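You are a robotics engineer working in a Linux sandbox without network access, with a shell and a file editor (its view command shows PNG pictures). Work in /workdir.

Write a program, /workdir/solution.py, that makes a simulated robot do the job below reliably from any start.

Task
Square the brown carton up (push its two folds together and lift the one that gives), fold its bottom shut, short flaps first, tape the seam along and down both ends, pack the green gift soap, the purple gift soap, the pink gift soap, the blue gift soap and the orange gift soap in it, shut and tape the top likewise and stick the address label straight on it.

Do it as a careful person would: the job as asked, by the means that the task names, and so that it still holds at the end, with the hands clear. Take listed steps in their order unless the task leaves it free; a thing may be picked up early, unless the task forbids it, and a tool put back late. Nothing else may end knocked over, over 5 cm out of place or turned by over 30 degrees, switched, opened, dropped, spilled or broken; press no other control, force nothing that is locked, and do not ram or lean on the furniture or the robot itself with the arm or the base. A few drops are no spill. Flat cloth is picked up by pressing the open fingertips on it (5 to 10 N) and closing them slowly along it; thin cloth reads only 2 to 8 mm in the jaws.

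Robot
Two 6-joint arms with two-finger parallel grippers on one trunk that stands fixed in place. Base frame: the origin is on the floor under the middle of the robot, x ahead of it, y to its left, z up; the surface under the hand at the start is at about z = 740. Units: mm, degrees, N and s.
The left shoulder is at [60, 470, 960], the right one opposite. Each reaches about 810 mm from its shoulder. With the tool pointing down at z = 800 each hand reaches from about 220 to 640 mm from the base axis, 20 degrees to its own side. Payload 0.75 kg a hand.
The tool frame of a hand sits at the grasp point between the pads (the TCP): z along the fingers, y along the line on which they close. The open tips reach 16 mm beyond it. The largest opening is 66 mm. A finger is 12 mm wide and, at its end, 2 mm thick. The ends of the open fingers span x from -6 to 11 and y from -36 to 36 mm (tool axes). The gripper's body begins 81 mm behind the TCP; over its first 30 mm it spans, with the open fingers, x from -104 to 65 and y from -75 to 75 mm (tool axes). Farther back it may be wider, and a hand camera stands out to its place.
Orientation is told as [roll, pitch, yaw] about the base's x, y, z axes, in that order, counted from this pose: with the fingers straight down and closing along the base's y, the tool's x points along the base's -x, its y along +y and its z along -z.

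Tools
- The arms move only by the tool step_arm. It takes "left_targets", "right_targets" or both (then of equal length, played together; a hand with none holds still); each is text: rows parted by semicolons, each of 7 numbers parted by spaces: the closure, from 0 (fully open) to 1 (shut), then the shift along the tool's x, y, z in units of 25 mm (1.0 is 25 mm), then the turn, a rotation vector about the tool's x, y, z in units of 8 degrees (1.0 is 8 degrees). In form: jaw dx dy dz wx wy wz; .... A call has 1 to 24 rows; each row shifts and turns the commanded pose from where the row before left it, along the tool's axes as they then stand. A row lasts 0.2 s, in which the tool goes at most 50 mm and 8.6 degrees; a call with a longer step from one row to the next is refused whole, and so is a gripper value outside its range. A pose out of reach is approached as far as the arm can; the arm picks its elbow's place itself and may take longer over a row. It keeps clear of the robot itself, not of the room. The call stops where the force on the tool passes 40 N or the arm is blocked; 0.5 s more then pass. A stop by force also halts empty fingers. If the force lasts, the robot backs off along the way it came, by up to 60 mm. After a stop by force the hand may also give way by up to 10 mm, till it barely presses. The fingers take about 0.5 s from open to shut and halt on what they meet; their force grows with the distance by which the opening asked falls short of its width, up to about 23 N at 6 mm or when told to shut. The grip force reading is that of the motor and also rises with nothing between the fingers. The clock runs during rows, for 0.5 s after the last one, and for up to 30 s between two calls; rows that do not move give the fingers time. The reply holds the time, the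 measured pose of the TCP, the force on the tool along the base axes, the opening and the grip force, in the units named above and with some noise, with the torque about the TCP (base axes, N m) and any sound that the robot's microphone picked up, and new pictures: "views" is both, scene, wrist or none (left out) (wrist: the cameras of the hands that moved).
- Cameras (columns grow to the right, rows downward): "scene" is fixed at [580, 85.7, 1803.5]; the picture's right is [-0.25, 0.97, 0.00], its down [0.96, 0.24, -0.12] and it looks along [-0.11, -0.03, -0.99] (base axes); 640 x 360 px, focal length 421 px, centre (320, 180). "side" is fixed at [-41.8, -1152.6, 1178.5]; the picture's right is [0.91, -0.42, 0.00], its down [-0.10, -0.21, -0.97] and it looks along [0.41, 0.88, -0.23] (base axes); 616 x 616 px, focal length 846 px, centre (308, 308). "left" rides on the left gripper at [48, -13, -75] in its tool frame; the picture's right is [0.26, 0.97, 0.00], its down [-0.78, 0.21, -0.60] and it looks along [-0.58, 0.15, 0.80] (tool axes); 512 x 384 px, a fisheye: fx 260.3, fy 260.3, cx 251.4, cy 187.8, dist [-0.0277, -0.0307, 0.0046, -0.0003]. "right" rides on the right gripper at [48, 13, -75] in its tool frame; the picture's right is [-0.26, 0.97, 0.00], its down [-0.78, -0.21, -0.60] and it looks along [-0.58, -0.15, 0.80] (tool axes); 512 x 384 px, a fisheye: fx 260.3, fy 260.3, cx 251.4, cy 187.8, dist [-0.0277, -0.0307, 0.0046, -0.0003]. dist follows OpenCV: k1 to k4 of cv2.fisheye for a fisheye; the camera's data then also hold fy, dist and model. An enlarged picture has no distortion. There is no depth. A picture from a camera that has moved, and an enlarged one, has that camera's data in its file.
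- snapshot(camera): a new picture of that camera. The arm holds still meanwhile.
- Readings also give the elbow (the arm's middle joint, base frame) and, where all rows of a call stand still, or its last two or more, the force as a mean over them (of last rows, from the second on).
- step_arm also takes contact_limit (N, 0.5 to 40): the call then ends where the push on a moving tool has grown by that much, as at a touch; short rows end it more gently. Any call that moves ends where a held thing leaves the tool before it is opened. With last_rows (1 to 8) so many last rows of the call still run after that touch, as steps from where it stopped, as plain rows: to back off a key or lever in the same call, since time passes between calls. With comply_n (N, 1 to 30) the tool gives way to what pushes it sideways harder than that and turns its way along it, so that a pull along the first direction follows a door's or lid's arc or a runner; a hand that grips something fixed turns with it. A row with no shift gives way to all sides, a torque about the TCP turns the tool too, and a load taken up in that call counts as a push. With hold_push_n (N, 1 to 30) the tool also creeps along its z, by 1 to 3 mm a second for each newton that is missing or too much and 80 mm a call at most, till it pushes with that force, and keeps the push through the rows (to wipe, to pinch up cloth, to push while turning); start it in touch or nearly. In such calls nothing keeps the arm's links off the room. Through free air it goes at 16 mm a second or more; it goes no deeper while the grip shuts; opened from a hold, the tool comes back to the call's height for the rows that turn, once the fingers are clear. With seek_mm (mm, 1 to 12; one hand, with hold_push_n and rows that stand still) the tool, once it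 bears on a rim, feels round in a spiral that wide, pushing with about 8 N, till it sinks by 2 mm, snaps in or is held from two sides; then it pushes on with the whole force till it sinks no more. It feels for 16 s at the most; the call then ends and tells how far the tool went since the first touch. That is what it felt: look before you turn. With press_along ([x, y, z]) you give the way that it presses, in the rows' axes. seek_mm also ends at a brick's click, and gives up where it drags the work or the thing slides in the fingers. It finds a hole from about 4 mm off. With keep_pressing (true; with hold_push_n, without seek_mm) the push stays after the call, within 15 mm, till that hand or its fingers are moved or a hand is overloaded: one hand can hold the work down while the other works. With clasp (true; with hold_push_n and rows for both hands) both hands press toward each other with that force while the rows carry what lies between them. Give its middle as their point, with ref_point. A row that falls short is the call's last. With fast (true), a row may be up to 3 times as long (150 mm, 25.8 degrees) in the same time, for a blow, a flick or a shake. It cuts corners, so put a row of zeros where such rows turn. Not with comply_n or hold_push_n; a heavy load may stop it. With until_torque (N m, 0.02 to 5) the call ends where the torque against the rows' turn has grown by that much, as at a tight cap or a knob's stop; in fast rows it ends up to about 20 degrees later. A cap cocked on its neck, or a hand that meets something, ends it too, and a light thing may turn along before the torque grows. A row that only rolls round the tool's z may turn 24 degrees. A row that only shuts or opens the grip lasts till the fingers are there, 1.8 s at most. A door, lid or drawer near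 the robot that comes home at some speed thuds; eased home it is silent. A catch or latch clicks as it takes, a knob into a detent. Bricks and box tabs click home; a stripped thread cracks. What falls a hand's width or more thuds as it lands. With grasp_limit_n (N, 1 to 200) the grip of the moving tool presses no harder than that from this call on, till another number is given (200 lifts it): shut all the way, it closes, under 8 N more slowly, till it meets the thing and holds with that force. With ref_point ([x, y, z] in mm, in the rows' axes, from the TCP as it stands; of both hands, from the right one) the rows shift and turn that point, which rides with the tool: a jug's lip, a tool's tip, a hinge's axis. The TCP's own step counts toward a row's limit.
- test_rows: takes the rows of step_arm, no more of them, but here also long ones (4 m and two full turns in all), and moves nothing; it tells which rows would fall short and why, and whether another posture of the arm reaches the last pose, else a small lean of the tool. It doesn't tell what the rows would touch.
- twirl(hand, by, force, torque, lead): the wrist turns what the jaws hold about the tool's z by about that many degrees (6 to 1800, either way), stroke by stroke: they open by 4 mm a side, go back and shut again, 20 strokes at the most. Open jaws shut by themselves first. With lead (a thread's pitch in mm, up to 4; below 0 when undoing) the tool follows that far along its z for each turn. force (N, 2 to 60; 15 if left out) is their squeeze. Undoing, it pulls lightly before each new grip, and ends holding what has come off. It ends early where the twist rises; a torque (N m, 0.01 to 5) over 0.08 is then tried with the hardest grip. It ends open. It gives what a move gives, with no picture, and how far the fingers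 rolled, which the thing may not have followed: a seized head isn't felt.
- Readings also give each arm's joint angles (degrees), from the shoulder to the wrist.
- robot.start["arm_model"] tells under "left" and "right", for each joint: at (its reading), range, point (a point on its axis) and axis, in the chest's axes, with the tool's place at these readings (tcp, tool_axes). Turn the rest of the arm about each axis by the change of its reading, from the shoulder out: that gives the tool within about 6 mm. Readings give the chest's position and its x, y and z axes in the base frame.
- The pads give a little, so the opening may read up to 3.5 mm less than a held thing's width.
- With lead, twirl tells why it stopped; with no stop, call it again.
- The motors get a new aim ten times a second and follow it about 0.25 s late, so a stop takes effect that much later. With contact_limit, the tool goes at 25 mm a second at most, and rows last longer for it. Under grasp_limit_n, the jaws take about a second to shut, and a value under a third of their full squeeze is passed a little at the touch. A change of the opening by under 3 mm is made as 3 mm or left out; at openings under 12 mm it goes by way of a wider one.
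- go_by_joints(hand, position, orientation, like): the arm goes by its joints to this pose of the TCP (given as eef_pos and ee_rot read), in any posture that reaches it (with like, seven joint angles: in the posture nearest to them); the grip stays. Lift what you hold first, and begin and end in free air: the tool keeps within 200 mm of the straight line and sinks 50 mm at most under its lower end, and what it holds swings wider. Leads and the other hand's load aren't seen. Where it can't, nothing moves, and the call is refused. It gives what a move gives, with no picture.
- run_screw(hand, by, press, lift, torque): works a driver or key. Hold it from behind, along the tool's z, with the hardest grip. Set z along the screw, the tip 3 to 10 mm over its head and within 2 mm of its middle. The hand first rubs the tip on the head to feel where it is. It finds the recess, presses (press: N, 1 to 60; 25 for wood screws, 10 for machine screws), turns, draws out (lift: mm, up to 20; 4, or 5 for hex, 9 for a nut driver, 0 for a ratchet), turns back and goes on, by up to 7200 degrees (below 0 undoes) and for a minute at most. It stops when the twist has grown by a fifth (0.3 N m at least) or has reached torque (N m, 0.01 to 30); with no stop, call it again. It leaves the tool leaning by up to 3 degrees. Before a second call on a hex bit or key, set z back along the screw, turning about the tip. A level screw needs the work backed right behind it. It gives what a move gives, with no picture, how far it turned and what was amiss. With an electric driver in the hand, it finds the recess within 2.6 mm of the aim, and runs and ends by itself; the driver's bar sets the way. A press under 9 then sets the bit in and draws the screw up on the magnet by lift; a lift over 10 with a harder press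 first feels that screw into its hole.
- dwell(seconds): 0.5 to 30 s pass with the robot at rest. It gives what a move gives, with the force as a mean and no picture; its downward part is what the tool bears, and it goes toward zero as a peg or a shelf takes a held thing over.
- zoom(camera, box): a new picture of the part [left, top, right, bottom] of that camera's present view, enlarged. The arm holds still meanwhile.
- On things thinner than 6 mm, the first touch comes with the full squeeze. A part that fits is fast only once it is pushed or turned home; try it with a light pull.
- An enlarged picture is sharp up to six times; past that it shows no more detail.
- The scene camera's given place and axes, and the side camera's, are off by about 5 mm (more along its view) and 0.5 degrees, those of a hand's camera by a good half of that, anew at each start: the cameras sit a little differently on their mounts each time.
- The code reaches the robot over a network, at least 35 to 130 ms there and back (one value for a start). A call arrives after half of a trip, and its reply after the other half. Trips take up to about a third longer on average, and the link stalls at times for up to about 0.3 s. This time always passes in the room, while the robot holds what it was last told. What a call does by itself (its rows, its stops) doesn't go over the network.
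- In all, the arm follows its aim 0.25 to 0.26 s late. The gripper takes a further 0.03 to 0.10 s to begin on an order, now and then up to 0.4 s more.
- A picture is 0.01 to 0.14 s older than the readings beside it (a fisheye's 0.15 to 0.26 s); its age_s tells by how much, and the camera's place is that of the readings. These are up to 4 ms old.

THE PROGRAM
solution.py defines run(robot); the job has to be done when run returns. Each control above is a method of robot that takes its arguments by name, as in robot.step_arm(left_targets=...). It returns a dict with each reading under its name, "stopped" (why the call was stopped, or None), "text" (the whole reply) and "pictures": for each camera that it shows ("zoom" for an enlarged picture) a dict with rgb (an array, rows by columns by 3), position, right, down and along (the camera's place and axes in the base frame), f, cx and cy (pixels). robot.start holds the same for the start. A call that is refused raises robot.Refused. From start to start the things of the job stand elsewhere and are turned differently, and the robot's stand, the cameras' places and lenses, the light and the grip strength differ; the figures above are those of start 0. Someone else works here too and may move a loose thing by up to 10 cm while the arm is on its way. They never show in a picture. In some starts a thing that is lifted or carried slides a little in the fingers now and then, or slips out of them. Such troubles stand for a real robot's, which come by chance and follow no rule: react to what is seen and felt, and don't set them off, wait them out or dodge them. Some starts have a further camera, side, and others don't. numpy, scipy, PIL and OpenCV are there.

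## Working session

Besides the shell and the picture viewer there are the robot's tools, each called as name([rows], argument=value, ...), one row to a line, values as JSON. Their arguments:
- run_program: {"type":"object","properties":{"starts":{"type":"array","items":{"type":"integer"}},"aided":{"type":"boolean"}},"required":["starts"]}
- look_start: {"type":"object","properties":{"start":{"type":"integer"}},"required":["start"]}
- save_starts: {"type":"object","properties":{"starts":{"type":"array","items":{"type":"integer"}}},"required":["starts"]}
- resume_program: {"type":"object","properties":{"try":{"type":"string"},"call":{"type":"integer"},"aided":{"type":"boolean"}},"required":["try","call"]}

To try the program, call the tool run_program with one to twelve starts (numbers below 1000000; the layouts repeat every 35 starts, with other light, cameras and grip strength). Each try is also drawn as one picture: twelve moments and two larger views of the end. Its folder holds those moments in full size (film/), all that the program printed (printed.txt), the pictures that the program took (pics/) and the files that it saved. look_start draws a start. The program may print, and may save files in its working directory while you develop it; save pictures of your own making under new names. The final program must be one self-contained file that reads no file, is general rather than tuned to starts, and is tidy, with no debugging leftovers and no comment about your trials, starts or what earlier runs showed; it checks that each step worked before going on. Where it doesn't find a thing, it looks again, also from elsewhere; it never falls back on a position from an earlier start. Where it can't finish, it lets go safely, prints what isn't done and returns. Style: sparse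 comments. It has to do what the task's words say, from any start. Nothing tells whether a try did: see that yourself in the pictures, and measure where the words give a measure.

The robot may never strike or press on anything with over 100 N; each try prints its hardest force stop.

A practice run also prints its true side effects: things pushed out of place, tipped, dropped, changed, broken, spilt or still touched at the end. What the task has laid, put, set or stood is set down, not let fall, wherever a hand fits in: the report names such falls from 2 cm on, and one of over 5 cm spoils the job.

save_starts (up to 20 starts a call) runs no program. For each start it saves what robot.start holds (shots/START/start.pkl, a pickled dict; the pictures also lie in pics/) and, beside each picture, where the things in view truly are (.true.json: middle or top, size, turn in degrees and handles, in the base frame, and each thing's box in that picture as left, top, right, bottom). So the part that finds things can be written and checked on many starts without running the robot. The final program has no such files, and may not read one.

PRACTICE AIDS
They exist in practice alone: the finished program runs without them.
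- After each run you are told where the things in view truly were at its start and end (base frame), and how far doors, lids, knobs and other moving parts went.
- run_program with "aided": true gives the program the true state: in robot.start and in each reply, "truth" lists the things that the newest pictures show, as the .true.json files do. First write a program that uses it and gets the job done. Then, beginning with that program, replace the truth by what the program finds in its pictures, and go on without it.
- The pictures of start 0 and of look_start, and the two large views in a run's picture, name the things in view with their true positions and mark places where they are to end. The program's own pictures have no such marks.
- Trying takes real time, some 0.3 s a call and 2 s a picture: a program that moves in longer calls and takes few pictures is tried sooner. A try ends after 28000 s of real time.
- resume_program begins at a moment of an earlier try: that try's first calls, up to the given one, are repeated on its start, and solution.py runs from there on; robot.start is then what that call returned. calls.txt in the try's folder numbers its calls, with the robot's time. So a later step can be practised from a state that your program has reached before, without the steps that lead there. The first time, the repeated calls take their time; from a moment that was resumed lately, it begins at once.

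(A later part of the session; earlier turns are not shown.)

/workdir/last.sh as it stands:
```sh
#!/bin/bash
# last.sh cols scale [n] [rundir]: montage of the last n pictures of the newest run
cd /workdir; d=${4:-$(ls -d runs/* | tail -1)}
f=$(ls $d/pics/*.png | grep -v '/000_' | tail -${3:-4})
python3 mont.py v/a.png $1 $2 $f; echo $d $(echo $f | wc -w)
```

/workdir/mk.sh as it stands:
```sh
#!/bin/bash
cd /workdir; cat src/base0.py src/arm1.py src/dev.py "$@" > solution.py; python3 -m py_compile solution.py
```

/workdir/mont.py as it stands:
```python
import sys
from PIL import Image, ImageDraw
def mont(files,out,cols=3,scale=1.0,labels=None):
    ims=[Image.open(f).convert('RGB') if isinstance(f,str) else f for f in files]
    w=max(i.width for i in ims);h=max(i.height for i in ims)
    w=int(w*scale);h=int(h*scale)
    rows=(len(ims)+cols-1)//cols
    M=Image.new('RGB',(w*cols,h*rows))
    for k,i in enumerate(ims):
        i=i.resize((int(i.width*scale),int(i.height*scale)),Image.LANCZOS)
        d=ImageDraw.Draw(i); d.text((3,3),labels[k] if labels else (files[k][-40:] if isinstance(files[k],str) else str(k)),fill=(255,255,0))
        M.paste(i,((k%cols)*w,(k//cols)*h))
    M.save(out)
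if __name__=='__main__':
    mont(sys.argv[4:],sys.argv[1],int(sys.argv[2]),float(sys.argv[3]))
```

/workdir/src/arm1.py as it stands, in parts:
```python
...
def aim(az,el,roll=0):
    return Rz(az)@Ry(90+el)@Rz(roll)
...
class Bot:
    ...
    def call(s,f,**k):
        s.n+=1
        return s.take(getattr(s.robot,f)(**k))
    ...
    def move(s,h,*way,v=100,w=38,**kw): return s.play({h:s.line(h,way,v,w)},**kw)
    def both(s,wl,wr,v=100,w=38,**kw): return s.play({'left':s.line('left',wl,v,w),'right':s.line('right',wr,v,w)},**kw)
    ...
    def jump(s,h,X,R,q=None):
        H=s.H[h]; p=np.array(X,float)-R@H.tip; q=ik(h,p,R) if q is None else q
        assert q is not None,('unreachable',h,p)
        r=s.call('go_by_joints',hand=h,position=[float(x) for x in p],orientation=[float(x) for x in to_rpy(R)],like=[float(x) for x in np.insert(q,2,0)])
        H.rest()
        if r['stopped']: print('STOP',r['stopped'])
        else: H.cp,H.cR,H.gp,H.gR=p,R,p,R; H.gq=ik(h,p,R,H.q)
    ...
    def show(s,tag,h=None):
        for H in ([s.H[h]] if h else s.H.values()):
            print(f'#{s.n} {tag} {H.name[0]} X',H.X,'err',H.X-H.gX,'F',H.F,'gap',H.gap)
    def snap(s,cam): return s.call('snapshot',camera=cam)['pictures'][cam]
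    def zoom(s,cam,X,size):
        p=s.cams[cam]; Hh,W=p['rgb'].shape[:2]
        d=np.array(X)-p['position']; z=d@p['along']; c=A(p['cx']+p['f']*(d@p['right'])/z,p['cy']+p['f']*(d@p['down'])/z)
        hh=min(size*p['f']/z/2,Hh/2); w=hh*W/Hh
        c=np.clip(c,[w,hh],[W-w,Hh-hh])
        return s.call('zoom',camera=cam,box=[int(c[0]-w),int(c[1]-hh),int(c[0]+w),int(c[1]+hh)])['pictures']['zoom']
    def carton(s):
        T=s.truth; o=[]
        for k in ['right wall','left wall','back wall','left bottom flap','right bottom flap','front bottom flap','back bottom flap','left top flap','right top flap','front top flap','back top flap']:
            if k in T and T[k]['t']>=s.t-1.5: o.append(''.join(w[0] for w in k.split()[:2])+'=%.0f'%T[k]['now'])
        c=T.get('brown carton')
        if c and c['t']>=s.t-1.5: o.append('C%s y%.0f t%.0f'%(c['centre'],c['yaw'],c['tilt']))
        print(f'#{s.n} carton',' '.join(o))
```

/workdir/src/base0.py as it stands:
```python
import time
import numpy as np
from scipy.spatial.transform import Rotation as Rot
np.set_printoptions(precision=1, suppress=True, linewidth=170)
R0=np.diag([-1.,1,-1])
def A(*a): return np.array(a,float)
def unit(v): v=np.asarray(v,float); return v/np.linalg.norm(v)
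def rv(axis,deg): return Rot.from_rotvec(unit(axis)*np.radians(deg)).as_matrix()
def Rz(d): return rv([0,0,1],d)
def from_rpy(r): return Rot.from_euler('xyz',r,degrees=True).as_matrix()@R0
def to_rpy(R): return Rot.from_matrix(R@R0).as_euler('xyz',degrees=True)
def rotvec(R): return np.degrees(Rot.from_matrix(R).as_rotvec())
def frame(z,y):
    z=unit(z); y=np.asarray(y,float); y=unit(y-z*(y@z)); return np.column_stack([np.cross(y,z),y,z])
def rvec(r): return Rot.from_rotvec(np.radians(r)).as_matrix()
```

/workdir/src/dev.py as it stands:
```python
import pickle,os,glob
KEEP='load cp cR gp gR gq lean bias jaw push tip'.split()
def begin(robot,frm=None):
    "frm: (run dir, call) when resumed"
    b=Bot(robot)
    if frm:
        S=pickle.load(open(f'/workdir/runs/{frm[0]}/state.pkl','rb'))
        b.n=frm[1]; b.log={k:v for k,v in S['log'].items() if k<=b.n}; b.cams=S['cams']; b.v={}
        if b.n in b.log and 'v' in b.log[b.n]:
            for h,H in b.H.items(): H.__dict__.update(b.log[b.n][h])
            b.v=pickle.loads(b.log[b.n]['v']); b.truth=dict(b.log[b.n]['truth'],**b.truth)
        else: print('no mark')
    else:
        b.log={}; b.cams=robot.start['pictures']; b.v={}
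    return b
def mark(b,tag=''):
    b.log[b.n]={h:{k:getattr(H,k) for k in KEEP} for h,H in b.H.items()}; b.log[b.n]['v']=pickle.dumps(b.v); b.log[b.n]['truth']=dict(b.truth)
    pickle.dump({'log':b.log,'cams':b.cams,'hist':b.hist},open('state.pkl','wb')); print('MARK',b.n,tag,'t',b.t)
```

resume_program(try="020_start20", call=43, aided=true)

```text
start 20: the program ran to its end; ended at 53 s after 8 calls; force stops 0; side effects: tape gun is still touched; picture: runs/023_start20/film.png
truly, at the start (base frame, mm): brown carton middle [478.0, 74.0, 742.0], turned -85.0 degrees; green gift soap middle [615.0, 306.0, 764.0], turned 100.0 degrees; brown carton inside top [438.0, 70.0, 818.0], turned -85.0 degrees; purple gift soap middle [602.0, 415.0, 764.0], turned 93.0 degrees; pink gift soap middle [531.0, 296.0, 764.0], turned 95.0 degrees; blue gift soap middle [517.0, 405.0, 764.0], turned 102.0 degrees; orange gift soap middle [440.0, 340.0, 764.0], turned 99.0 degrees; address label middle [372.0, -438.0, 824.0], turned -89.0 degrees; brown carton back bottom flap middle [408.0, -83.0, 751.0], turned to 0.0 degrees (shut 90.0, open 0.0); brown carton right bottom flap middle [415.0, -118.0, 744.0], turned to -0.0 degrees (shut 90.0, open 0.0); brown carton front bottom flap middle [394.0, 66.0, 742.0], turned to 0.0 degrees (shut 90.0, open 0.0); brown carton back wall middle [491.0, -76.0, 751.0], turned to 178.0 degrees (shut 90.0, open 0.0); brown carton left bottom flap middle [395.0, 101.0, 748.0], turned to 0.0 degrees (shut 90.0, open 0.0); brown carton right wall middle [495.0, -111.0, 744.0], turned to 2.0 degrees (shut 90.0, open 0.0); soap board middle [524.0, 351.0, 744.0], turned 97.0 degrees; brown carton left wall middle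 [474.0, 109.0, 748.0], turned to 2.0 degrees (shut 90.0, open 0.0)
truly, at the end (base frame, mm): brown carton middle [497.0, 84.0, 742.0], turned -89.0 degrees; green gift soap middle [615.0, 306.0, 764.0], turned 100.0 degrees; brown carton inside top [457.0, 84.0, 818.0], turned -89.0 degrees; purple gift soap middle [602.0, 415.0, 764.0], turned 93.0 degrees; pink gift soap middle [531.0, 296.0, 764.0], turned 95.0 degrees; blue gift soap middle [517.0, 405.0, 764.0], turned 102.0 degrees; orange gift soap middle [440.0, 340.0, 764.0], turned 99.0 degrees; address label middle [372.0, -438.0, 824.0], turned -89.0 degrees; brown carton right wall middle [500.0, -101.0, 744.0], turned to 2.0 degrees (shut 90.0, open 0.0); brown carton front bottom flap middle [413.0, 83.0, 742.0], turned to 0.1 degrees (shut 90.0, open 0.0); brown carton right bottom flap middle [421.0, -102.0, 744.0], turned to -0.1 degrees (shut 90.0, open 0.0); brown carton left bottom flap middle [416.0, 118.0, 748.0], turned to 0.3 degrees (shut 90.0, open 0.0); brown carton back wall middle [500.0, -65.0, 751.0], turned to 178.0 degrees (shut 90.0, open 0.0); brown carton back bottom flap middle [416.0, -67.0, 751.0], turned to 0.0 degrees (shut 90.0, open 0.0); brown carton right top flap middle [580.0, -99.0, 744.0], turned to -0.1 degrees (shut 90.0, open 0.0); red tape gun middle [457.0, -315.0, 778.0], turned 1.0 degrees
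truly, parts that move: brown carton back bottom flap turns from 90 (shut) to 0 (open) degrees: 0 at the start, 0 to 0 on the way, 0 at the end; brown carton right bottom flap turns from 90 (shut) to 0 (open) degrees: -0 at the start, -0.1 to -0 on the way, -0.1 at the end; brown carton front bottom flap turns from 90 (shut) to 0 (open) degrees: 0 at the start, 0 to 0.1 on the way, 0.1 at the end; brown carton back wall turns from 90 (shut) to 0 (open) degrees: 178 at the start, 156.5 to 178 on the way, 178 at the end; brown carton left bottom flap turns from 90 (shut) to 0 (open) degrees: 0 at the start, 0 to 0.4 on the way, 0.3 at the end; brown carton right wall turns from 90 (shut) to 0 (open) degrees: 2 at the start, 2 to 23.5 on the way, 2 at the end; brown carton left wall turns from 90 (shut) to 0 (open) degrees: 2 at the start, 2 to 2 on the way, 2 at the end; brown carton right top flap turns from 90 (shut) to 0 (open) degrees: -0 at the start, -0.1 to -0 on the way, -0.1 at the end
#45 carton rw=21 bw=159 lb=0 rb=-0 fb=0 bb=0 rt=-0 bt=0 C[500.0, 77.0, 748.0] y-89 t3
#45 same l X [374.1  44.4 744. ] err [2.8 1.8 1.1] F [-5.4  9.1  9.6] gap 0.0
#45 same r X [ 487.2 -173.9  796.3] err [-0.5 -2.8 -5.5] F [ 4.2  1.8 -0.9] gap 65.9
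#47 carton rw=2 bw=178 lb=0 rb=-0 fb=0 bb=0 rt=-0 bt=0 C[497.0, 84.0, 742.0] y-89 t0
#47 left off l X [346.1  43.5 773. ] err [ 2.  -0.9 -1. ] F [  5.6 -10.8  -7.5] gap 0.0
#47 left off r X [ 487.1 -173.5  796.4] err [-0.5 -2.5 -5.4] F [4.1 1.6 0.5] gap 65.9
#49 carton rw=2 bw=178 lb=0 rb=-0 fb=0 bb=0 rt=-0 bt=0 C[497.0, 84.0, 742.0] y-89 t0
#49 right down l X [346.1  43.7 772.9] err [ 2.  -0.7 -1.1] F [  5.7 -12.   -7.6] gap 0.0
#49 right down r X [ 488.1 -184.2  771.4] err [ 1.  -0.7  0. ] F [0.5 0.8 4.4] gap 65.9
#51 carton rw=2 bw=178 lb=0 rb=-0 fb=0 bb=0 rt=-0 C[497.0, 84.0, 742.0] y-89 t0
#51 right down l X [346.1  43.7 772.9] err [ 2.  -0.7 -1.1] F [  6.3 -11.3  -8.7] gap 0.0
#51 right down r X [ 487.6 -194.9  751.6] err [0.5 0.7 0.2] F [0.3 0.1 4.7] gap 65.8
```

```bash
cd /workdir; cat > src/e2.py <<'E'
def run(robot):
    b=begin(robot,('020_start20',41))
    C=A(470,65,740)
    def look(tag):
        b.zoom('side',C+[0,-50,90],480); b.carton(); b.show(tag)
    b.R.bias=np.zeros(6); b.L.bias=np.zeros(6)
    b.both([(b.L.X,aim(-10,42,90),None,[0,0,-5])],[(b.R.X,None,None,[0,0,0])],w=15); look('same'); mark(b)
    def arc(t,d=0):
        r=np.radians(t); return (A(497,-36,743.5)+(143+d)*A(0,-np.cos(r),np.sin(r))+4*A(0,-np.sin(r),-np.cos(r)),frame(aim(80,max(62-t*.45,25))[:,2],[0,1,0.01]))
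    t0=12
    for t1 in (45,10,65,25):
        b.move('right',*[arc(t) for t in np.linspace(t0,t1,8)[1:]],v=40); t0=t1
        look(t1); mark(b)
E
./mk.sh src/e2.py
```

```text
(no output)
```

resume_program(try="020_start20", call=41, aided=true)

```text
start 20: the program ran to its end; ended at 60 s after 10 calls; force stops 0; side effects: parcel front bottom is still touched; picture: runs/024_start20/film.png
truly, at the start (base frame, mm): brown carton middle [478.0, 74.0, 742.0], turned -85.0 degrees; green gift soap middle [615.0, 306.0, 764.0], turned 100.0 degrees; brown carton inside top [438.0, 70.0, 818.0], turned -85.0 degrees; purple gift soap middle [602.0, 415.0, 764.0], turned 93.0 degrees; pink gift soap middle [531.0, 296.0, 764.0], turned 95.0 degrees; blue gift soap middle [517.0, 405.0, 764.0], turned 102.0 degrees; orange gift soap middle [440.0, 340.0, 764.0], turned 99.0 degrees; address label middle [372.0, -438.0, 824.0], turned -89.0 degrees; brown carton back bottom flap middle [408.0, -83.0, 751.0], turned to 0.0 degrees (shut 90.0, open 0.0); brown carton right bottom flap middle [415.0, -118.0, 744.0], turned to -0.0 degrees (shut 90.0, open 0.0); brown carton front bottom flap middle [394.0, 66.0, 742.0], turned to 0.0 degrees (shut 90.0, open 0.0); brown carton back wall middle [491.0, -76.0, 751.0], turned to 178.0 degrees (shut 90.0, open 0.0); brown carton left bottom flap middle [395.0, 101.0, 748.0], turned to 0.0 degrees (shut 90.0, open 0.0); brown carton right wall middle [495.0, -111.0, 744.0], turned to 2.0 degrees (shut 90.0, open 0.0); soap board middle [524.0, 351.0, 744.0], turned 97.0 degrees; brown carton left wall middle [474.0, 109.0, 748.0], turned to 2.0 degrees (shut 90.0, open 0.0)
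truly, at the end (base frame, mm): brown carton middle [499.0, 75.0, 742.0], turned -90.0 degrees; green gift soap middle [615.0, 306.0, 764.0], turned 100.0 degrees; brown carton inside top [459.0, 75.0, 819.0], turned -90.0 degrees; purple gift soap middle [602.0, 415.0, 764.0], turned 93.0 degrees; pink gift soap middle [531.0, 296.0, 764.0], turned 95.0 degrees; blue gift soap middle [517.0, 405.0, 764.0], turned 102.0 degrees; orange gift soap middle [440.0, 340.0, 764.0], turned 99.0 degrees; address label middle [372.0, -438.0, 824.0], turned -89.0 degrees; brown carton front bottom flap middle [415.0, 75.0, 742.0], turned to -0.0 degrees (shut 90.0, open 0.0); brown carton left bottom flap middle [419.0, 110.0, 748.0], turned to 0.4 degrees (shut 90.0, open 0.0); brown carton right wall middle [499.0, -110.0, 744.0], turned to 2.0 degrees (shut 90.0, open 0.0); brown carton back wall middle [499.0, -75.0, 751.0], turned to 178.0 degrees (shut 90.0, open 0.0); brown carton right bottom flap middle [419.0, -110.0, 744.0], turned to -0.0 degrees (shut 90.0, open 0.0); brown carton back bottom flap middle [415.0, -75.0, 751.0], turned to 0.0 degrees (shut 90.0, open 0.0); brown carton left wall middle [499.0, 110.0, 748.0], turned to 2.0 degrees (shut 90.0, open 0.0); brown carton back top flap middle [583.0, -75.0, 751.0], turned to 0.0 degrees (shut 90.0, open 0.0)
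truly, parts that move: brown carton back bottom flap turns from 90 (shut) to 0 (open) degrees: 0 at the start, 0 to 0 on the way, 0 at the end; brown carton right bottom flap turns from 90 (shut) to 0 (open) degrees: -0 at the start, -0 to -0 on the way, -0 at the end; brown carton front bottom flap turns from 90 (shut) to 0 (open) degrees: 0 at the start, 0 to 0 on the way, -0 at the end; brown carton back wall turns from 90 (shut) to 0 (open) degrees: 178 at the start, 168.9 to 178 on the way, 178 at the end; brown carton left bottom flap turns from 90 (shut) to 0 (open) degrees: 0 at the start, 0 to 0.4 on the way, 0.4 at the end; brown carton right wall turns from 90 (shut) to 0 (open) degrees: 2 at the start, 2 to 11.1 on the way, 2 at the end; brown carton left wall turns from 90 (shut) to 0 (open) degrees: 2 at the start, 2 to 2 on the way, 2 at the end; brown carton right top flap turns from 90 (shut) to 0 (open) degrees: -0 at the start, -0 to -0 on the way, -0 at the end
#43 carton rw=2 lw=2 bw=178 lb=0 rb=-0 fb=-0 bb=0 rt=-0 C[499.0, 75.0, 742.0] y-90 t0
#43 same l X [371.1  43.2 742.6] err [-1.6 -0.4 -1.4] F [ 0.7 -2.6  7.2] gap 0.0
#43 same r X [ 483.1 -185.7  761.9] err [-1.1 -2.5 -5.8] F [4.6 2.8 0.1] gap 65.9
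MARK 43  t 44.1
#45 carton rw=2 lw=2 bw=178 lb=0 rb=-0 fb=-0 bb=0 rt=-0 C[499.0, 75.0, 742.0] y-90 t0
#45 45 l X [371.1  43.2 742.6] err [-1.6 -0.4 -1.4] F [ 1.5 -3.3  6.2] gap 0.0
#45 45 r X [ 495.9 -140.3  840.4] err [-1.1 -0.4 -1.4] F [ 9.3  4.5 -6.8] gap 65.9
MARK 45  t 47.8
#47 carton rw=2 bw=178 lb=0 rb=-0 fb=-0 bb=0 rt=-0 bt=0 C[499.0, 75.0, 742.0] y-90 t0
#47 10 l X [371.   43.3 742.6] err [-1.7 -0.3 -1.4] F [ 2.1 -3.6  6.7] gap 0.0
#47 10 r X [ 497.6 -178.4  765.2] err [ 0.6 -0.9  0.8] F [-8.8 -4.9  3.5] gap 65.9
MARK 47  t 51.3
#49 carton rw=2 lw=2 bw=178 lb=0 rb=-0 fb=-0 bb=0 bt=0 C[499.0, 75.0, 742.0] y-90 t0
#49 65 l X [371.   43.3 742.6] err [-1.7 -0.3 -1.4] F [ 1.3 -2.6  6.3] gap 0.0
#49 65 r X [496.3 -99.4 872. ] err [-0.7  0.6  0.6] F [-9.4 -5.5  2.5] gap 65.9
MARK 49  t 56.2
#51 carton rw=2 lw=2 bw=178 lb=0 rb=-0 fb=-0 bb=0 rt=-0 C[499.0, 75.0, 742.0] y-90 t0
#51 25 l X [371.   43.3 742.6] err [-1.7 -0.3 -1.4] F [ 0.7 -3.   6.6] gap 0.0
#51 25 r X [ 497.9 -168.   801.5] err [ 0.9 -0.7  1.2] F [-9.3 -4.9  3.2] gap 65.9
MARK 51  t 59.7
```

```bash
cd /workdir; ./last.sh 3 0.6 5
```

```text
runs/024_start20 5
```

View /workdir/v/a.png

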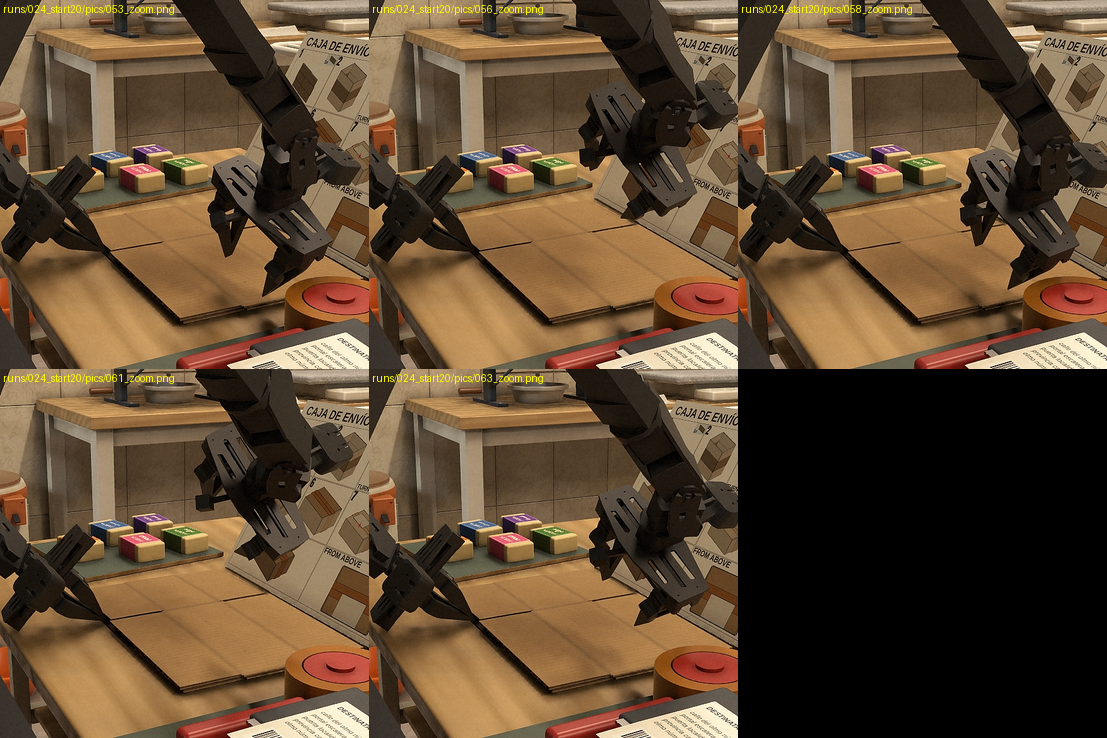

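```bash
cd /workdir; cat > src/e2.py <<'E'
def run(robot):
    b=begin(robot,('020_start20',41))
    C=A(470,65,740)
    def look(tag):
        b.zoom('side',C+[0,-50,90],480); b.carton(); b.show(tag)
    b.R.bias=np.zeros(6); b.L.bias=np.zeros(6)
    def arc(t,d=140):
        r=np.radians(t); return (A(490,-36,743.5)+d*A(0,-np.cos(r),np.sin(r))+6*A(0,-np.sin(r),-np.cos(r)),frame(aim(80,max(58-t*.7,25))[:,2],[0,1,0.01]),None,[0,1,0])
    b.move('right',arc(13,146),arc(20,143),v=40); look('20')
    b.move('left',(b.L.X,aim(-10,42,90),None,[0,0,-6]),w=15); look('same'); mark(b)
    t0=20
    for t1 in (45,20,65,25):
        b.move('right',*[arc(t,135) for t in np.linspace(t0,t1,8)[1:]],v=40); t0=t1
        look(t1); mark(b)
E
./mk.sh src/e2.py
```

```text
(no output)
```

resume_program(try="020_start20", call=41, aided=true)

```text
start 20: the program ran to its end; ended at 60 s after 12 calls; force stops 0; side effects: parcel front bottom is still touched; picture: runs/025_start20/film.png
truly, at the start (base frame, mm): brown carton middle [478.0, 74.0, 742.0], turned -85.0 degrees; green gift soap middle [615.0, 306.0, 764.0], turned 100.0 degrees; brown carton inside top [438.0, 70.0, 818.0], turned -85.0 degrees; purple gift soap middle [602.0, 415.0, 764.0], turned 93.0 degrees; pink gift soap middle [531.0, 296.0, 764.0], turned 95.0 degrees; blue gift soap middle [517.0, 405.0, 764.0], turned 102.0 degrees; orange gift soap middle [440.0, 340.0, 764.0], turned 99.0 degrees; address label middle [372.0, -438.0, 824.0], turned -89.0 degrees; brown carton back bottom flap middle [408.0, -83.0, 751.0], turned to 0.0 degrees (shut 90.0, open 0.0); brown carton right bottom flap middle [415.0, -118.0, 744.0], turned to -0.0 degrees (shut 90.0, open 0.0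); brown carton front bottom flap middle [394.0, 66.0, 742.0], turned to 0.0 degrees (shut 90.0, open 0.0); brown carton back wall middle [491.0, -76.0, 751.0], turned to 178.0 degrees (shut 90.0, open 0.0); brown carton left bottom flap middle [395.0, 101.0, 748.0], turned to 0.0 degrees (shut 90.0, open 0.0); brown carton right wall middle [495.0, -111.0, 744.0], turned to 2.0 degrees (shut 90.0, open 0.0); soap board middle [524.0, 351.0, 744.0], turned 97.0 degrees; brown carton left wall middle [474.0, 109.0, 748.0], turned to 2.0 degrees (shut 90.0, open 0.0)
truly, at the end (base frame, mm): brown carton middle [503.0, 122.0, 742.0], turned -87.0 degrees; green gift soap middle [615.0, 306.0, 764.0], turned 100.0 degrees; brown carton inside top [464.0, 120.0, 819.0], turned -87.0 degrees; purple gift soap middle [602.0, 415.0, 764.0], turned 93.0 degrees; pink gift soap middle [531.0, 296.0, 764.0], turned 95.0 degrees; blue gift soap middle [517.0, 405.0, 764.0], turned 102.0 degrees; orange gift soap middle [440.0, 340.0, 764.0], turned 99.0 degrees; address label middle [372.0, -438.0, 824.0], turned -89.0 degrees; brown carton front bottom flap middle [419.0, 118.0, 743.0], turned to 0.5 degrees (shut 90.0, open 0.0); brown carton back bottom flap middle [427.0, -31.0, 765.0], turned to -0.0 degrees (shut 90.0, open 0.0); brown carton left bottom flap middle [421.0, 154.0, 756.0], turned to 0.1 degrees (shut 90.0, open 0.0); brown carton right wall middle [513.0, -62.0, 751.0], turned to 6.8 degrees (shut 90.0, open 0.0); brown carton right bottom flap middle [433.0, -66.0, 752.0], turned to 0.0 degrees (shut 90.0, open 0.0); brown carton back wall middle [511.0, -26.0, 764.0], turned to 173.2 degrees (shut 90.0, open 0.0); brown carton left wall middle [501.0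, 158.0, 755.0], turned to 6.8 degrees (shut 90.0, open 0.0); brown carton right top flap middle [592.0, -58.0, 751.0], turned to 0.3 degrees (shut 90.0, open 0.0)
truly, parts that move: brown carton back bottom flap turns from 90 (shut) to 0 (open) degrees: 0 at the start, 0 to 0 on the way, -0 at the end; brown carton right bottom flap turns from 90 (shut) to 0 (open) degrees: -0 at the start, -0 to -0 on the way, 0 at the end; brown carton front bottom flap turns from 90 (shut) to 0 (open) degrees: 0 at the start, 0 to 0.5 on the way, 0.5 at the end; brown carton back wall turns from 90 (shut) to 0 (open) degrees: 178 at the start, 151.1 to 178 on the way, 173.2 at the end; brown carton left bottom flap turns from 90 (shut) to 0 (open) degrees: 0 at the start, 0 to 0.4 on the way, 0.1 at the end; brown carton right wall turns from 90 (shut) to 0 (open) degrees: 2 at the start, 2 to 28.9 on the way, 6.8 at the end; brown carton left wall turns from 90 (shut) to 0 (open) degrees: 2 at the start, 2 to 18.5 on the way, 6.8 at the end; brown carton right top flap turns from 90 (shut) to 0 (open) degrees: -0 at the start, -0 to 0.3 on the way, 0.3 at the end
#43 carton rw=14 lw=14 bw=166 lb=0 rb=-0 fb=-0 bb=0 rt=-0 C[500.0, 79.0, 752.0] y-88 t5
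#43 20 l X [374.7  44.7 744.1] err [3.4 2.1 1.2] F [-5.   9.   9.5] gap 0.0
#43 20 r X [ 492.1 -177.3  783.4] err [ 2.1 -4.9 -3.3] F [11.2  2.1 -9. ] gap 65.9
#45 carton rw=13 bw=167 lb=0 rb=-0 fb=-0 bb=0 rt=-0 bt=0 C[500.0, 79.0, 755.0] y-88 t6
#45 same l X [371.5  42.6 742.6] err [-3.3 -2.1 -1.5] F [ 0.9 -2.9  6.8] gap 0.0
#45 same r X [ 491.7 -176.9  785.2] err [ 1.7 -4.5 -1.6] F [11.2  2.1 -8. ] gap 65.9
MARK 45  t 45.9
#47 carton rw=29 bw=151 lb=0 rb=-0 fb=0 bb=0 rt=-0 bt=0 C[498.0, 88.0, 777.0] y-86 t17
#47 45 l X [374.2  45.3 742.6] err [-0.5  0.6 -1.5] F [ 2.  -2.3  7. ] gap 0.0
#47 45 r X [ 491.4 -138.8  832.4] err [ 1.4 -3.1 -2.3] F [10.1  2.1 -8.4] gap 65.9
MARK 47  t 49.4
#49 carton rw=18 lw=18 bw=162 lb=0 rb=-0 fb=-0 bb=0 rt=-0 C[503.0, 87.0, 742.0] y-86 t0
#49 20 l X [373.9  45.3 742.5] err [-0.8  0.6 -1.6] F [ 1.1 -2.3  5.3] gap 0.0
#49 20 r X [ 490.2 -164.8  783.8] err [ 0.2  0.1 -0.2] F [-7.7 -3.7  3.5] gap 65.9
MARK 49  t 52.9
#51 carton rw=20 bw=160 lb=0 rb=-0 fb=-0 bb=0 rt=-0 bt=0 C[501.0, 126.0, 767.0] y-85 t13
#51 65 l X [373.1  47.1 739.3] err [-1.6  2.4 -4.8] F [1.2 0.3 5.5] gap 0.0
#51 65 r X [489.9 -98.4 864.2] err [-0.1  0.1  0.9] F [ 2.3 -0.3 -8.8] gap 65.9
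MARK 51  t 56.5
#53 carton rw=7 lw=7 bw=173 lb=0 rb=0 fb=0 bb=-0 rt=0 C[503.0, 122.0, 742.0] y-87 t1
#53 25 l X [373.1  47.1 739.3] err [-1.6  2.4 -4.8] F [1.1 0.7 5.3] gap 0.0
#53 25 r X [ 489.  -157.8  796.9] err [-1.   3.   1.7] F [-8.2 -3.4  4.1] gap 65.9
MARK 53  t 60.0
```

```bash
cd /workdir; ./last.sh 3 0.6 6
```

```text
runs/025_start20 6
```

View /workdir/v/a.png

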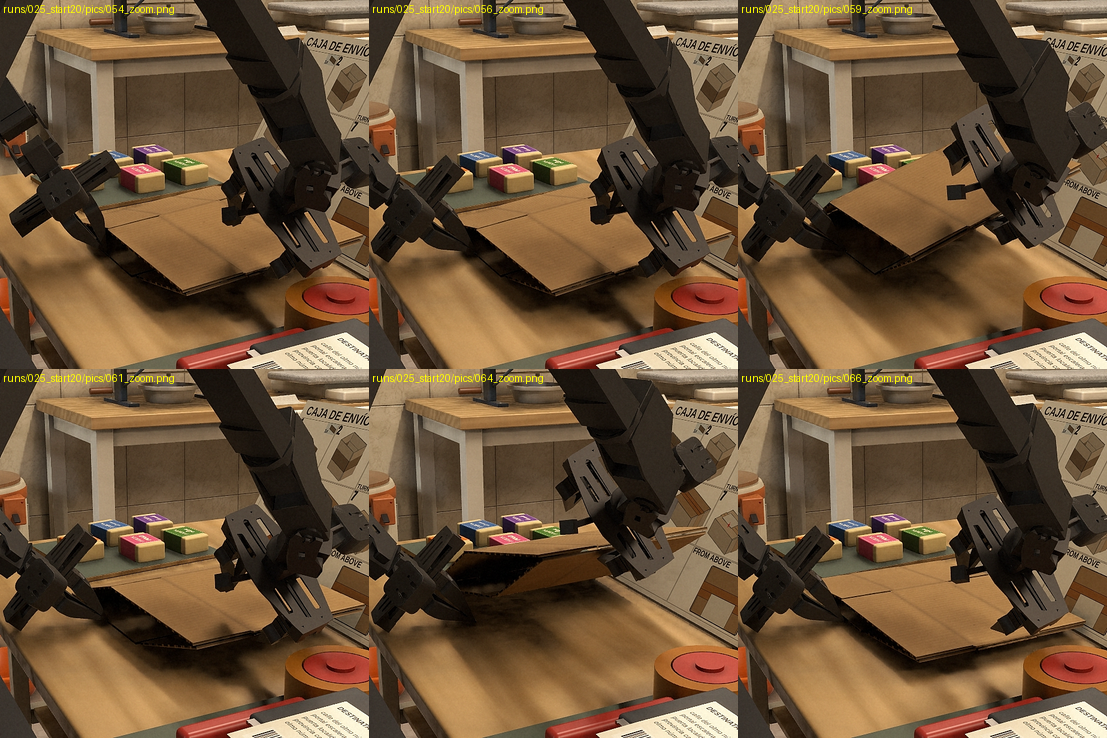

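```bash
cd /workdir
cat > src/e3.py <<'E'
def run(robot):
    b=begin(robot)
    G=A(457,-309,778)
    b.jump('right',A(330,-560,1000),aim(0,80))
    b.zoom('scene',G,400); b.zoom('side',G,330);b.zoom('side',G+[110,0,0],130)
    print(b.truth.get('red tape gun'))
    for X,R in ((G+[90,0,130],aim(0,90-37)),(G+[100,130,100],aim(-50,55)),(G+[-40,0,130],aim(0,60))):
        try:
            b.jump('right',X,R); b.snap('right'); b.call('zoom',camera='right',box=[130,40,370,220])
        except Exception as e: print(e)
    lo=[]
    for y in (-300,0):
      for x in (160,180,200,220,240):
        b.jump('right',A(x,y,900),aim(90,90)) if 0 else None
    b.jump('right',A(300,-100,920),aim(90,90))
    for x in (120,160,180,200,220,240,260,280,300):
        H=b.R; d=H.cR.T@A(x-300,0,0)/25; e=H.cR.T@A(0,0,-200)/25
        print(x,robot.test_rows(right_targets='1 %f %f %f 0 0 0; 1 %f %f %f 0 0 0'%(*d,*e))['text'])
E
./mk.sh src/e3.py
```

```text
(no output)
```

run_program(starts=[20], aided=true)

```text
start 20: the program ran to its end; ended at 12 s after 23 calls; force stops 0; side effects: none; picture: runs/026_start20/film.png
truly, at the start (base frame, mm): brown carton middle [478.0, 74.0, 742.0], turned -85.0 degrees; green gift soap middle [615.0, 306.0, 764.0], turned 100.0 degrees; brown carton inside top [438.0, 70.0, 818.0], turned -85.0 degrees; purple gift soap middle [602.0, 415.0, 764.0], turned 93.0 degrees; pink gift soap middle [531.0, 296.0, 764.0], turned 95.0 degrees; blue gift soap middle [517.0, 405.0, 764.0], turned 102.0 degrees; orange gift soap middle [440.0, 340.0, 764.0], turned 99.0 degrees; address label middle [372.0, -438.0, 824.0], turned -89.0 degrees; brown carton back bottom flap middle [408.0, -83.0, 751.0], turned to 0.0 degrees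 (shut 90.0, open 0.0); brown carton right bottom flap middle [415.0, -118.0, 744.0], turned to -0.0 degrees (shut 90.0, open 0.0); brown carton front bottom flap middle [394.0, 66.0, 742.0], turned to 0.0 degrees (shut 90.0, open 0.0); brown carton back wall middle [491.0, -76.0, 751.0], turned to 178.0 degrees (shut 90.0, open 0.0); brown carton left bottom flap middle [395.0, 101.0, 748.0], turned to 0.0 degrees (shut 90.0, open 0.0); brown carton right wall middle [495.0, -111.0, 744.0], turned to 2.0 degrees (shut 90.0, open 0.0); soap board middle [524.0, 351.0, 744.0], turned 97.0 degrees; brown carton left wall middle [474.0, 109.0, 748.0], turned to 2.0 degrees (shut 90.0, open 0.0)
truly, at the end (base frame, mm): brown carton middle [478.0, 74.0, 742.0], turned -85.0 degrees; green gift soap middle [615.0, 306.0, 764.0], turned 100.0 degrees; brown carton inside top [438.0, 70.0, 818.0], turned -85.0 degrees; purple gift soap middle [602.0, 415.0, 764.0], turned 93.0 degrees; pink gift soap middle [531.0, 296.0, 764.0], turned 95.0 degrees; blue gift soap middle [517.0, 405.0, 764.0], turned 102.0 degrees; orange gift soap middle [440.0, 340.0, 764.0], turned 99.0 degrees; address label middle [372.0, -438.0, 824.0], turned -89.0 degrees; brown carton back bottom flap middle [408.0, -83.0, 751.0], turned to 0.0 degrees (shut 90.0, open 0.0); brown carton right bottom flap middle [415.0, -118.0, 744.0], turned to -0.0 degrees (shut 90.0, open 0.0); brown carton back wall middle [491.0, -76.0, 751.0], turned to 178.0 degrees (shut 90.0, open 0.0); brown carton right wall middle [495.0, -111.0, 744.0], turned to 2.0 degrees (shut 90.0, open 0.0); brown carton front bottom flap middle [394.0, 66.0, 742.0], turned to 0.0 degrees (shut 90.0, open 0.0); brown carton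 left bottom flap middle [395.0, 101.0, 748.0], turned to 0.0 degrees (shut 90.0, open 0.0); red tape gun middle [457.0, -309.0, 778.0], turned 1.0 degrees; soap board middle [524.0, 351.0, 744.0], turned 97.0 degrees
truly, parts that move: brown carton back bottom flap turns from 90 (shut) to 0 (open) degrees: 0 at the start, 0 to 0 on the way, 0 at the end; brown carton right bottom flap turns from 90 (shut) to 0 (open) degrees: -0 at the start, -0 to -0 on the way, -0 at the end; brown carton front bottom flap turns from 90 (shut) to 0 (open) degrees: 0 at the start, 0 to 0 on the way, 0 at the end; brown carton back wall turns from 90 (shut) to 0 (open) degrees: 178 at the start, 178 to 178 on the way, 178 at the end; brown carton left bottom flap turns from 90 (shut) to 0 (open) degrees: 0 at the start, 0 to 0 on the way, 0 at the end; brown carton right wall turns from 90 (shut) to 0 (open) degrees: 2 at the start, 2 to 2 on the way, 2 at the end; brown carton left wall turns from 90 (shut) to 0 (open) degrees: 2 at the start, 2 to 2 on the way, 2 at the end; brown carton left top flap turns from 90 (shut) to 0 (open) degrees: 0 at the start, 0 to 0 on the way, 0 at the end
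{'name': 'red tape gun', 'centre': [457.0, -309.0, 778.0], 'size': [307.0, 125.0, 58.0], 'yaw': 1.0, 'tilt': 0, 'foot_top_z': [749.0, 807.0], 'handles': [[364.0, -329.0, 778.0]], 't': 2.3}
120 right hand would fall short: row 2 (row 2: the arm would meet the robot's body; short by 119.0 mm and 0.0 degrees; no clear posture reaches the last pose from here)
160 right hand would fall short: row 2 (row 2: the arm would meet the robot's body; short by 119.0 mm and 0.0 degrees; no clear posture reaches the last pose from here)
180 right hand would fall short: row 2 (row 2: the arm would meet the robot's body; short by 119.0 mm and 0.0 degrees; no clear posture reaches the last pose from here)
200 right hand would fall short: row 2 (row 2: the arm would meet the robot's body; short by 117.0 mm and 0.0 degrees; no clear posture reaches the last pose from here)
220 right hand would fall short: row 2 (row 2: the arm would meet the robot's body; short by 99.0 mm and 0.0 degrees; no clear posture reaches the last pose from here; it does with the tool turned by [0.0, 30.0, 0.0] degrees about the base axes)
240 right hand would fall short: row 2 (row 2: the arm would meet the robot's body; short by 30.0 mm and 0.0 degrees; no clear posture reaches the last pose from here; it does with the tool turned by [-11.0, 11.0, 0.0] degrees about the base axes)
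260 every row is in reach
280 every row is in reach
300 every row is in reach
```

```bash
cd /workdir; ./last.sh 3 0.85 9
```

```text
runs/026_start20 9
```

View /workdir/v/a.png

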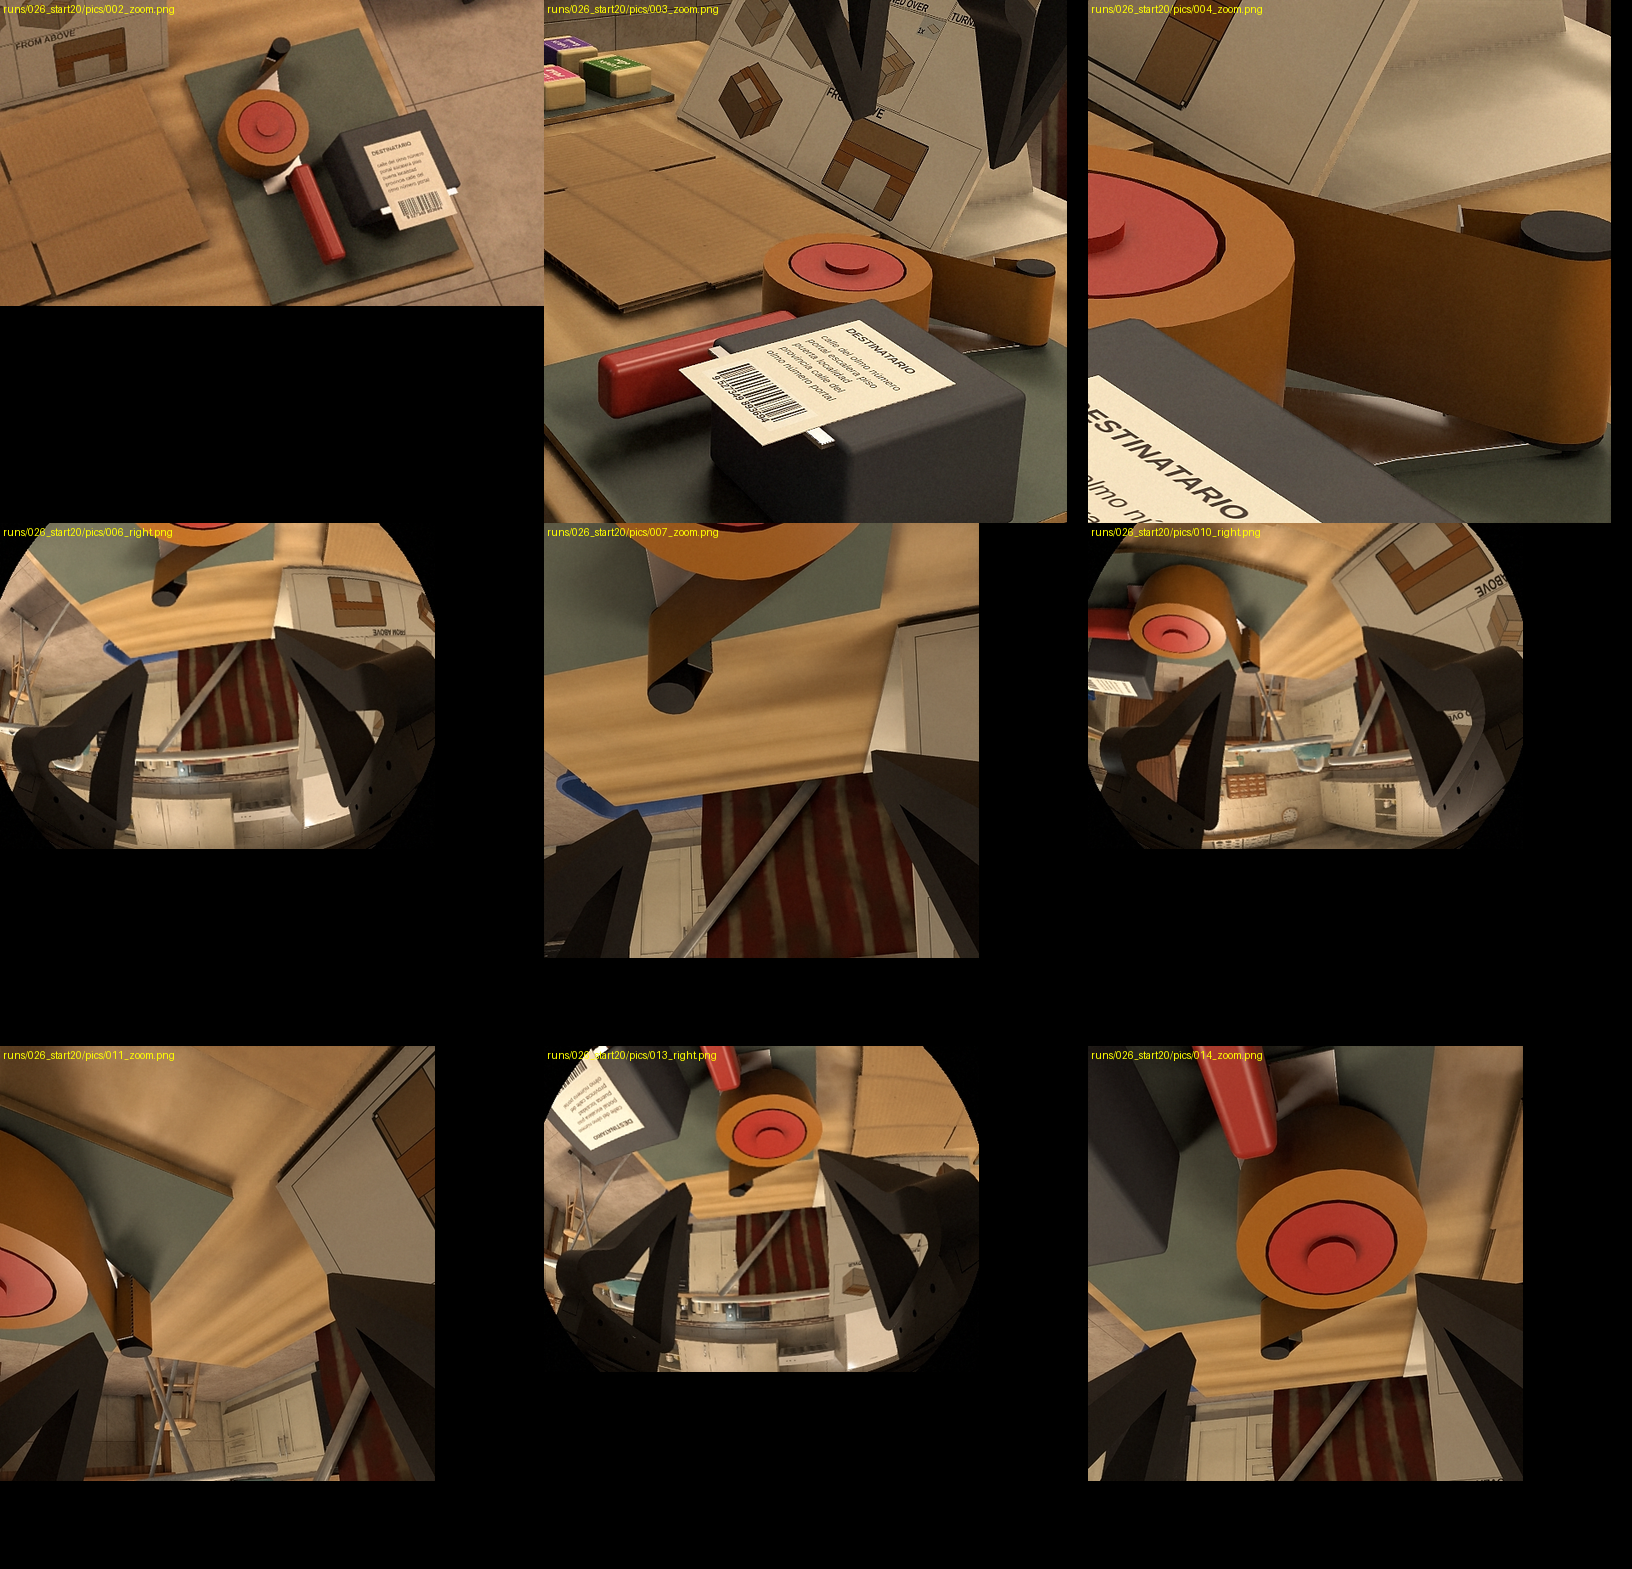

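```bash
cd /workdir; cat > rect2.py <<'E'
import sys,json,cv2,numpy as np
def load(f):
    j=json.load(open(f.replace('.png','.json'))); j={k:(np.array(v,float) if isinstance(v,list) else v) for k,v in j.items()}; j['rgb']=cv2.imread(f); return j
def proj(c,X):
    d=X-c['position']; x,y,z=d@c['right'],d@c['down'],d@c['along']
    if c.get('dist') is None: return np.stack([c['cx']+c['f']*x/z,c['cy']+c['f']*y/z],-1)
    r=np.hypot(x,y)+1e-9; t=np.arctan2(r,z); k=c['dist']; td=t*(1+k[0]*t**2+k[1]*t**4+k[2]*t**6+k[3]*t**8)
    return np.stack([c['cx']+c['f']*td*x/r,c['cy']+c.get('fy',c['f'])*td*y/r],-1)
def rect(c,x0,x1,y0,y1,z,s,step=20):
    xs=np.arange(x1,x0,-1/s); ys=np.arange(y1,y0,-1/s); X=np.stack([*np.meshgrid(xs,ys,indexing='ij'),np.full((len(xs),len(ys)),z)],-1)
    uv=proj(c,X).astype(np.float32); im=cv2.remap(c['rgb'],uv[...,0],uv[...,1],cv2.INTER_CUBIC)
    for x in range(int(x0//step+1)*step,int(x1),step):
        r=int((x1-x)*s); im[r,::3]=(0,255,255); cv2.putText(im,str(x),(0,r),0,.4,(0,255,255))
    for y in range(int(y0//step+1)*step,int(y1),step):
        r=int((y1-y)*s); im[::3,r]=(0,255,255); cv2.putText(im,str(y),(r,12),0,.4,(0,255,255))
    return im
if __name__=='__main__':
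    c=load(sys.argv[1]); a=[float(v) for v in sys.argv[2:]]
    cv2.imwrite('v/a.png',np.hstack([rect(c,*a[:4],z,a[4]) for z in a[5:]]))
E
python3 rect2.py runs/026_start20/pics/002_zoom.png 280 630 -400 -220 2.8 807 792 752
```

```text
(no output)
```

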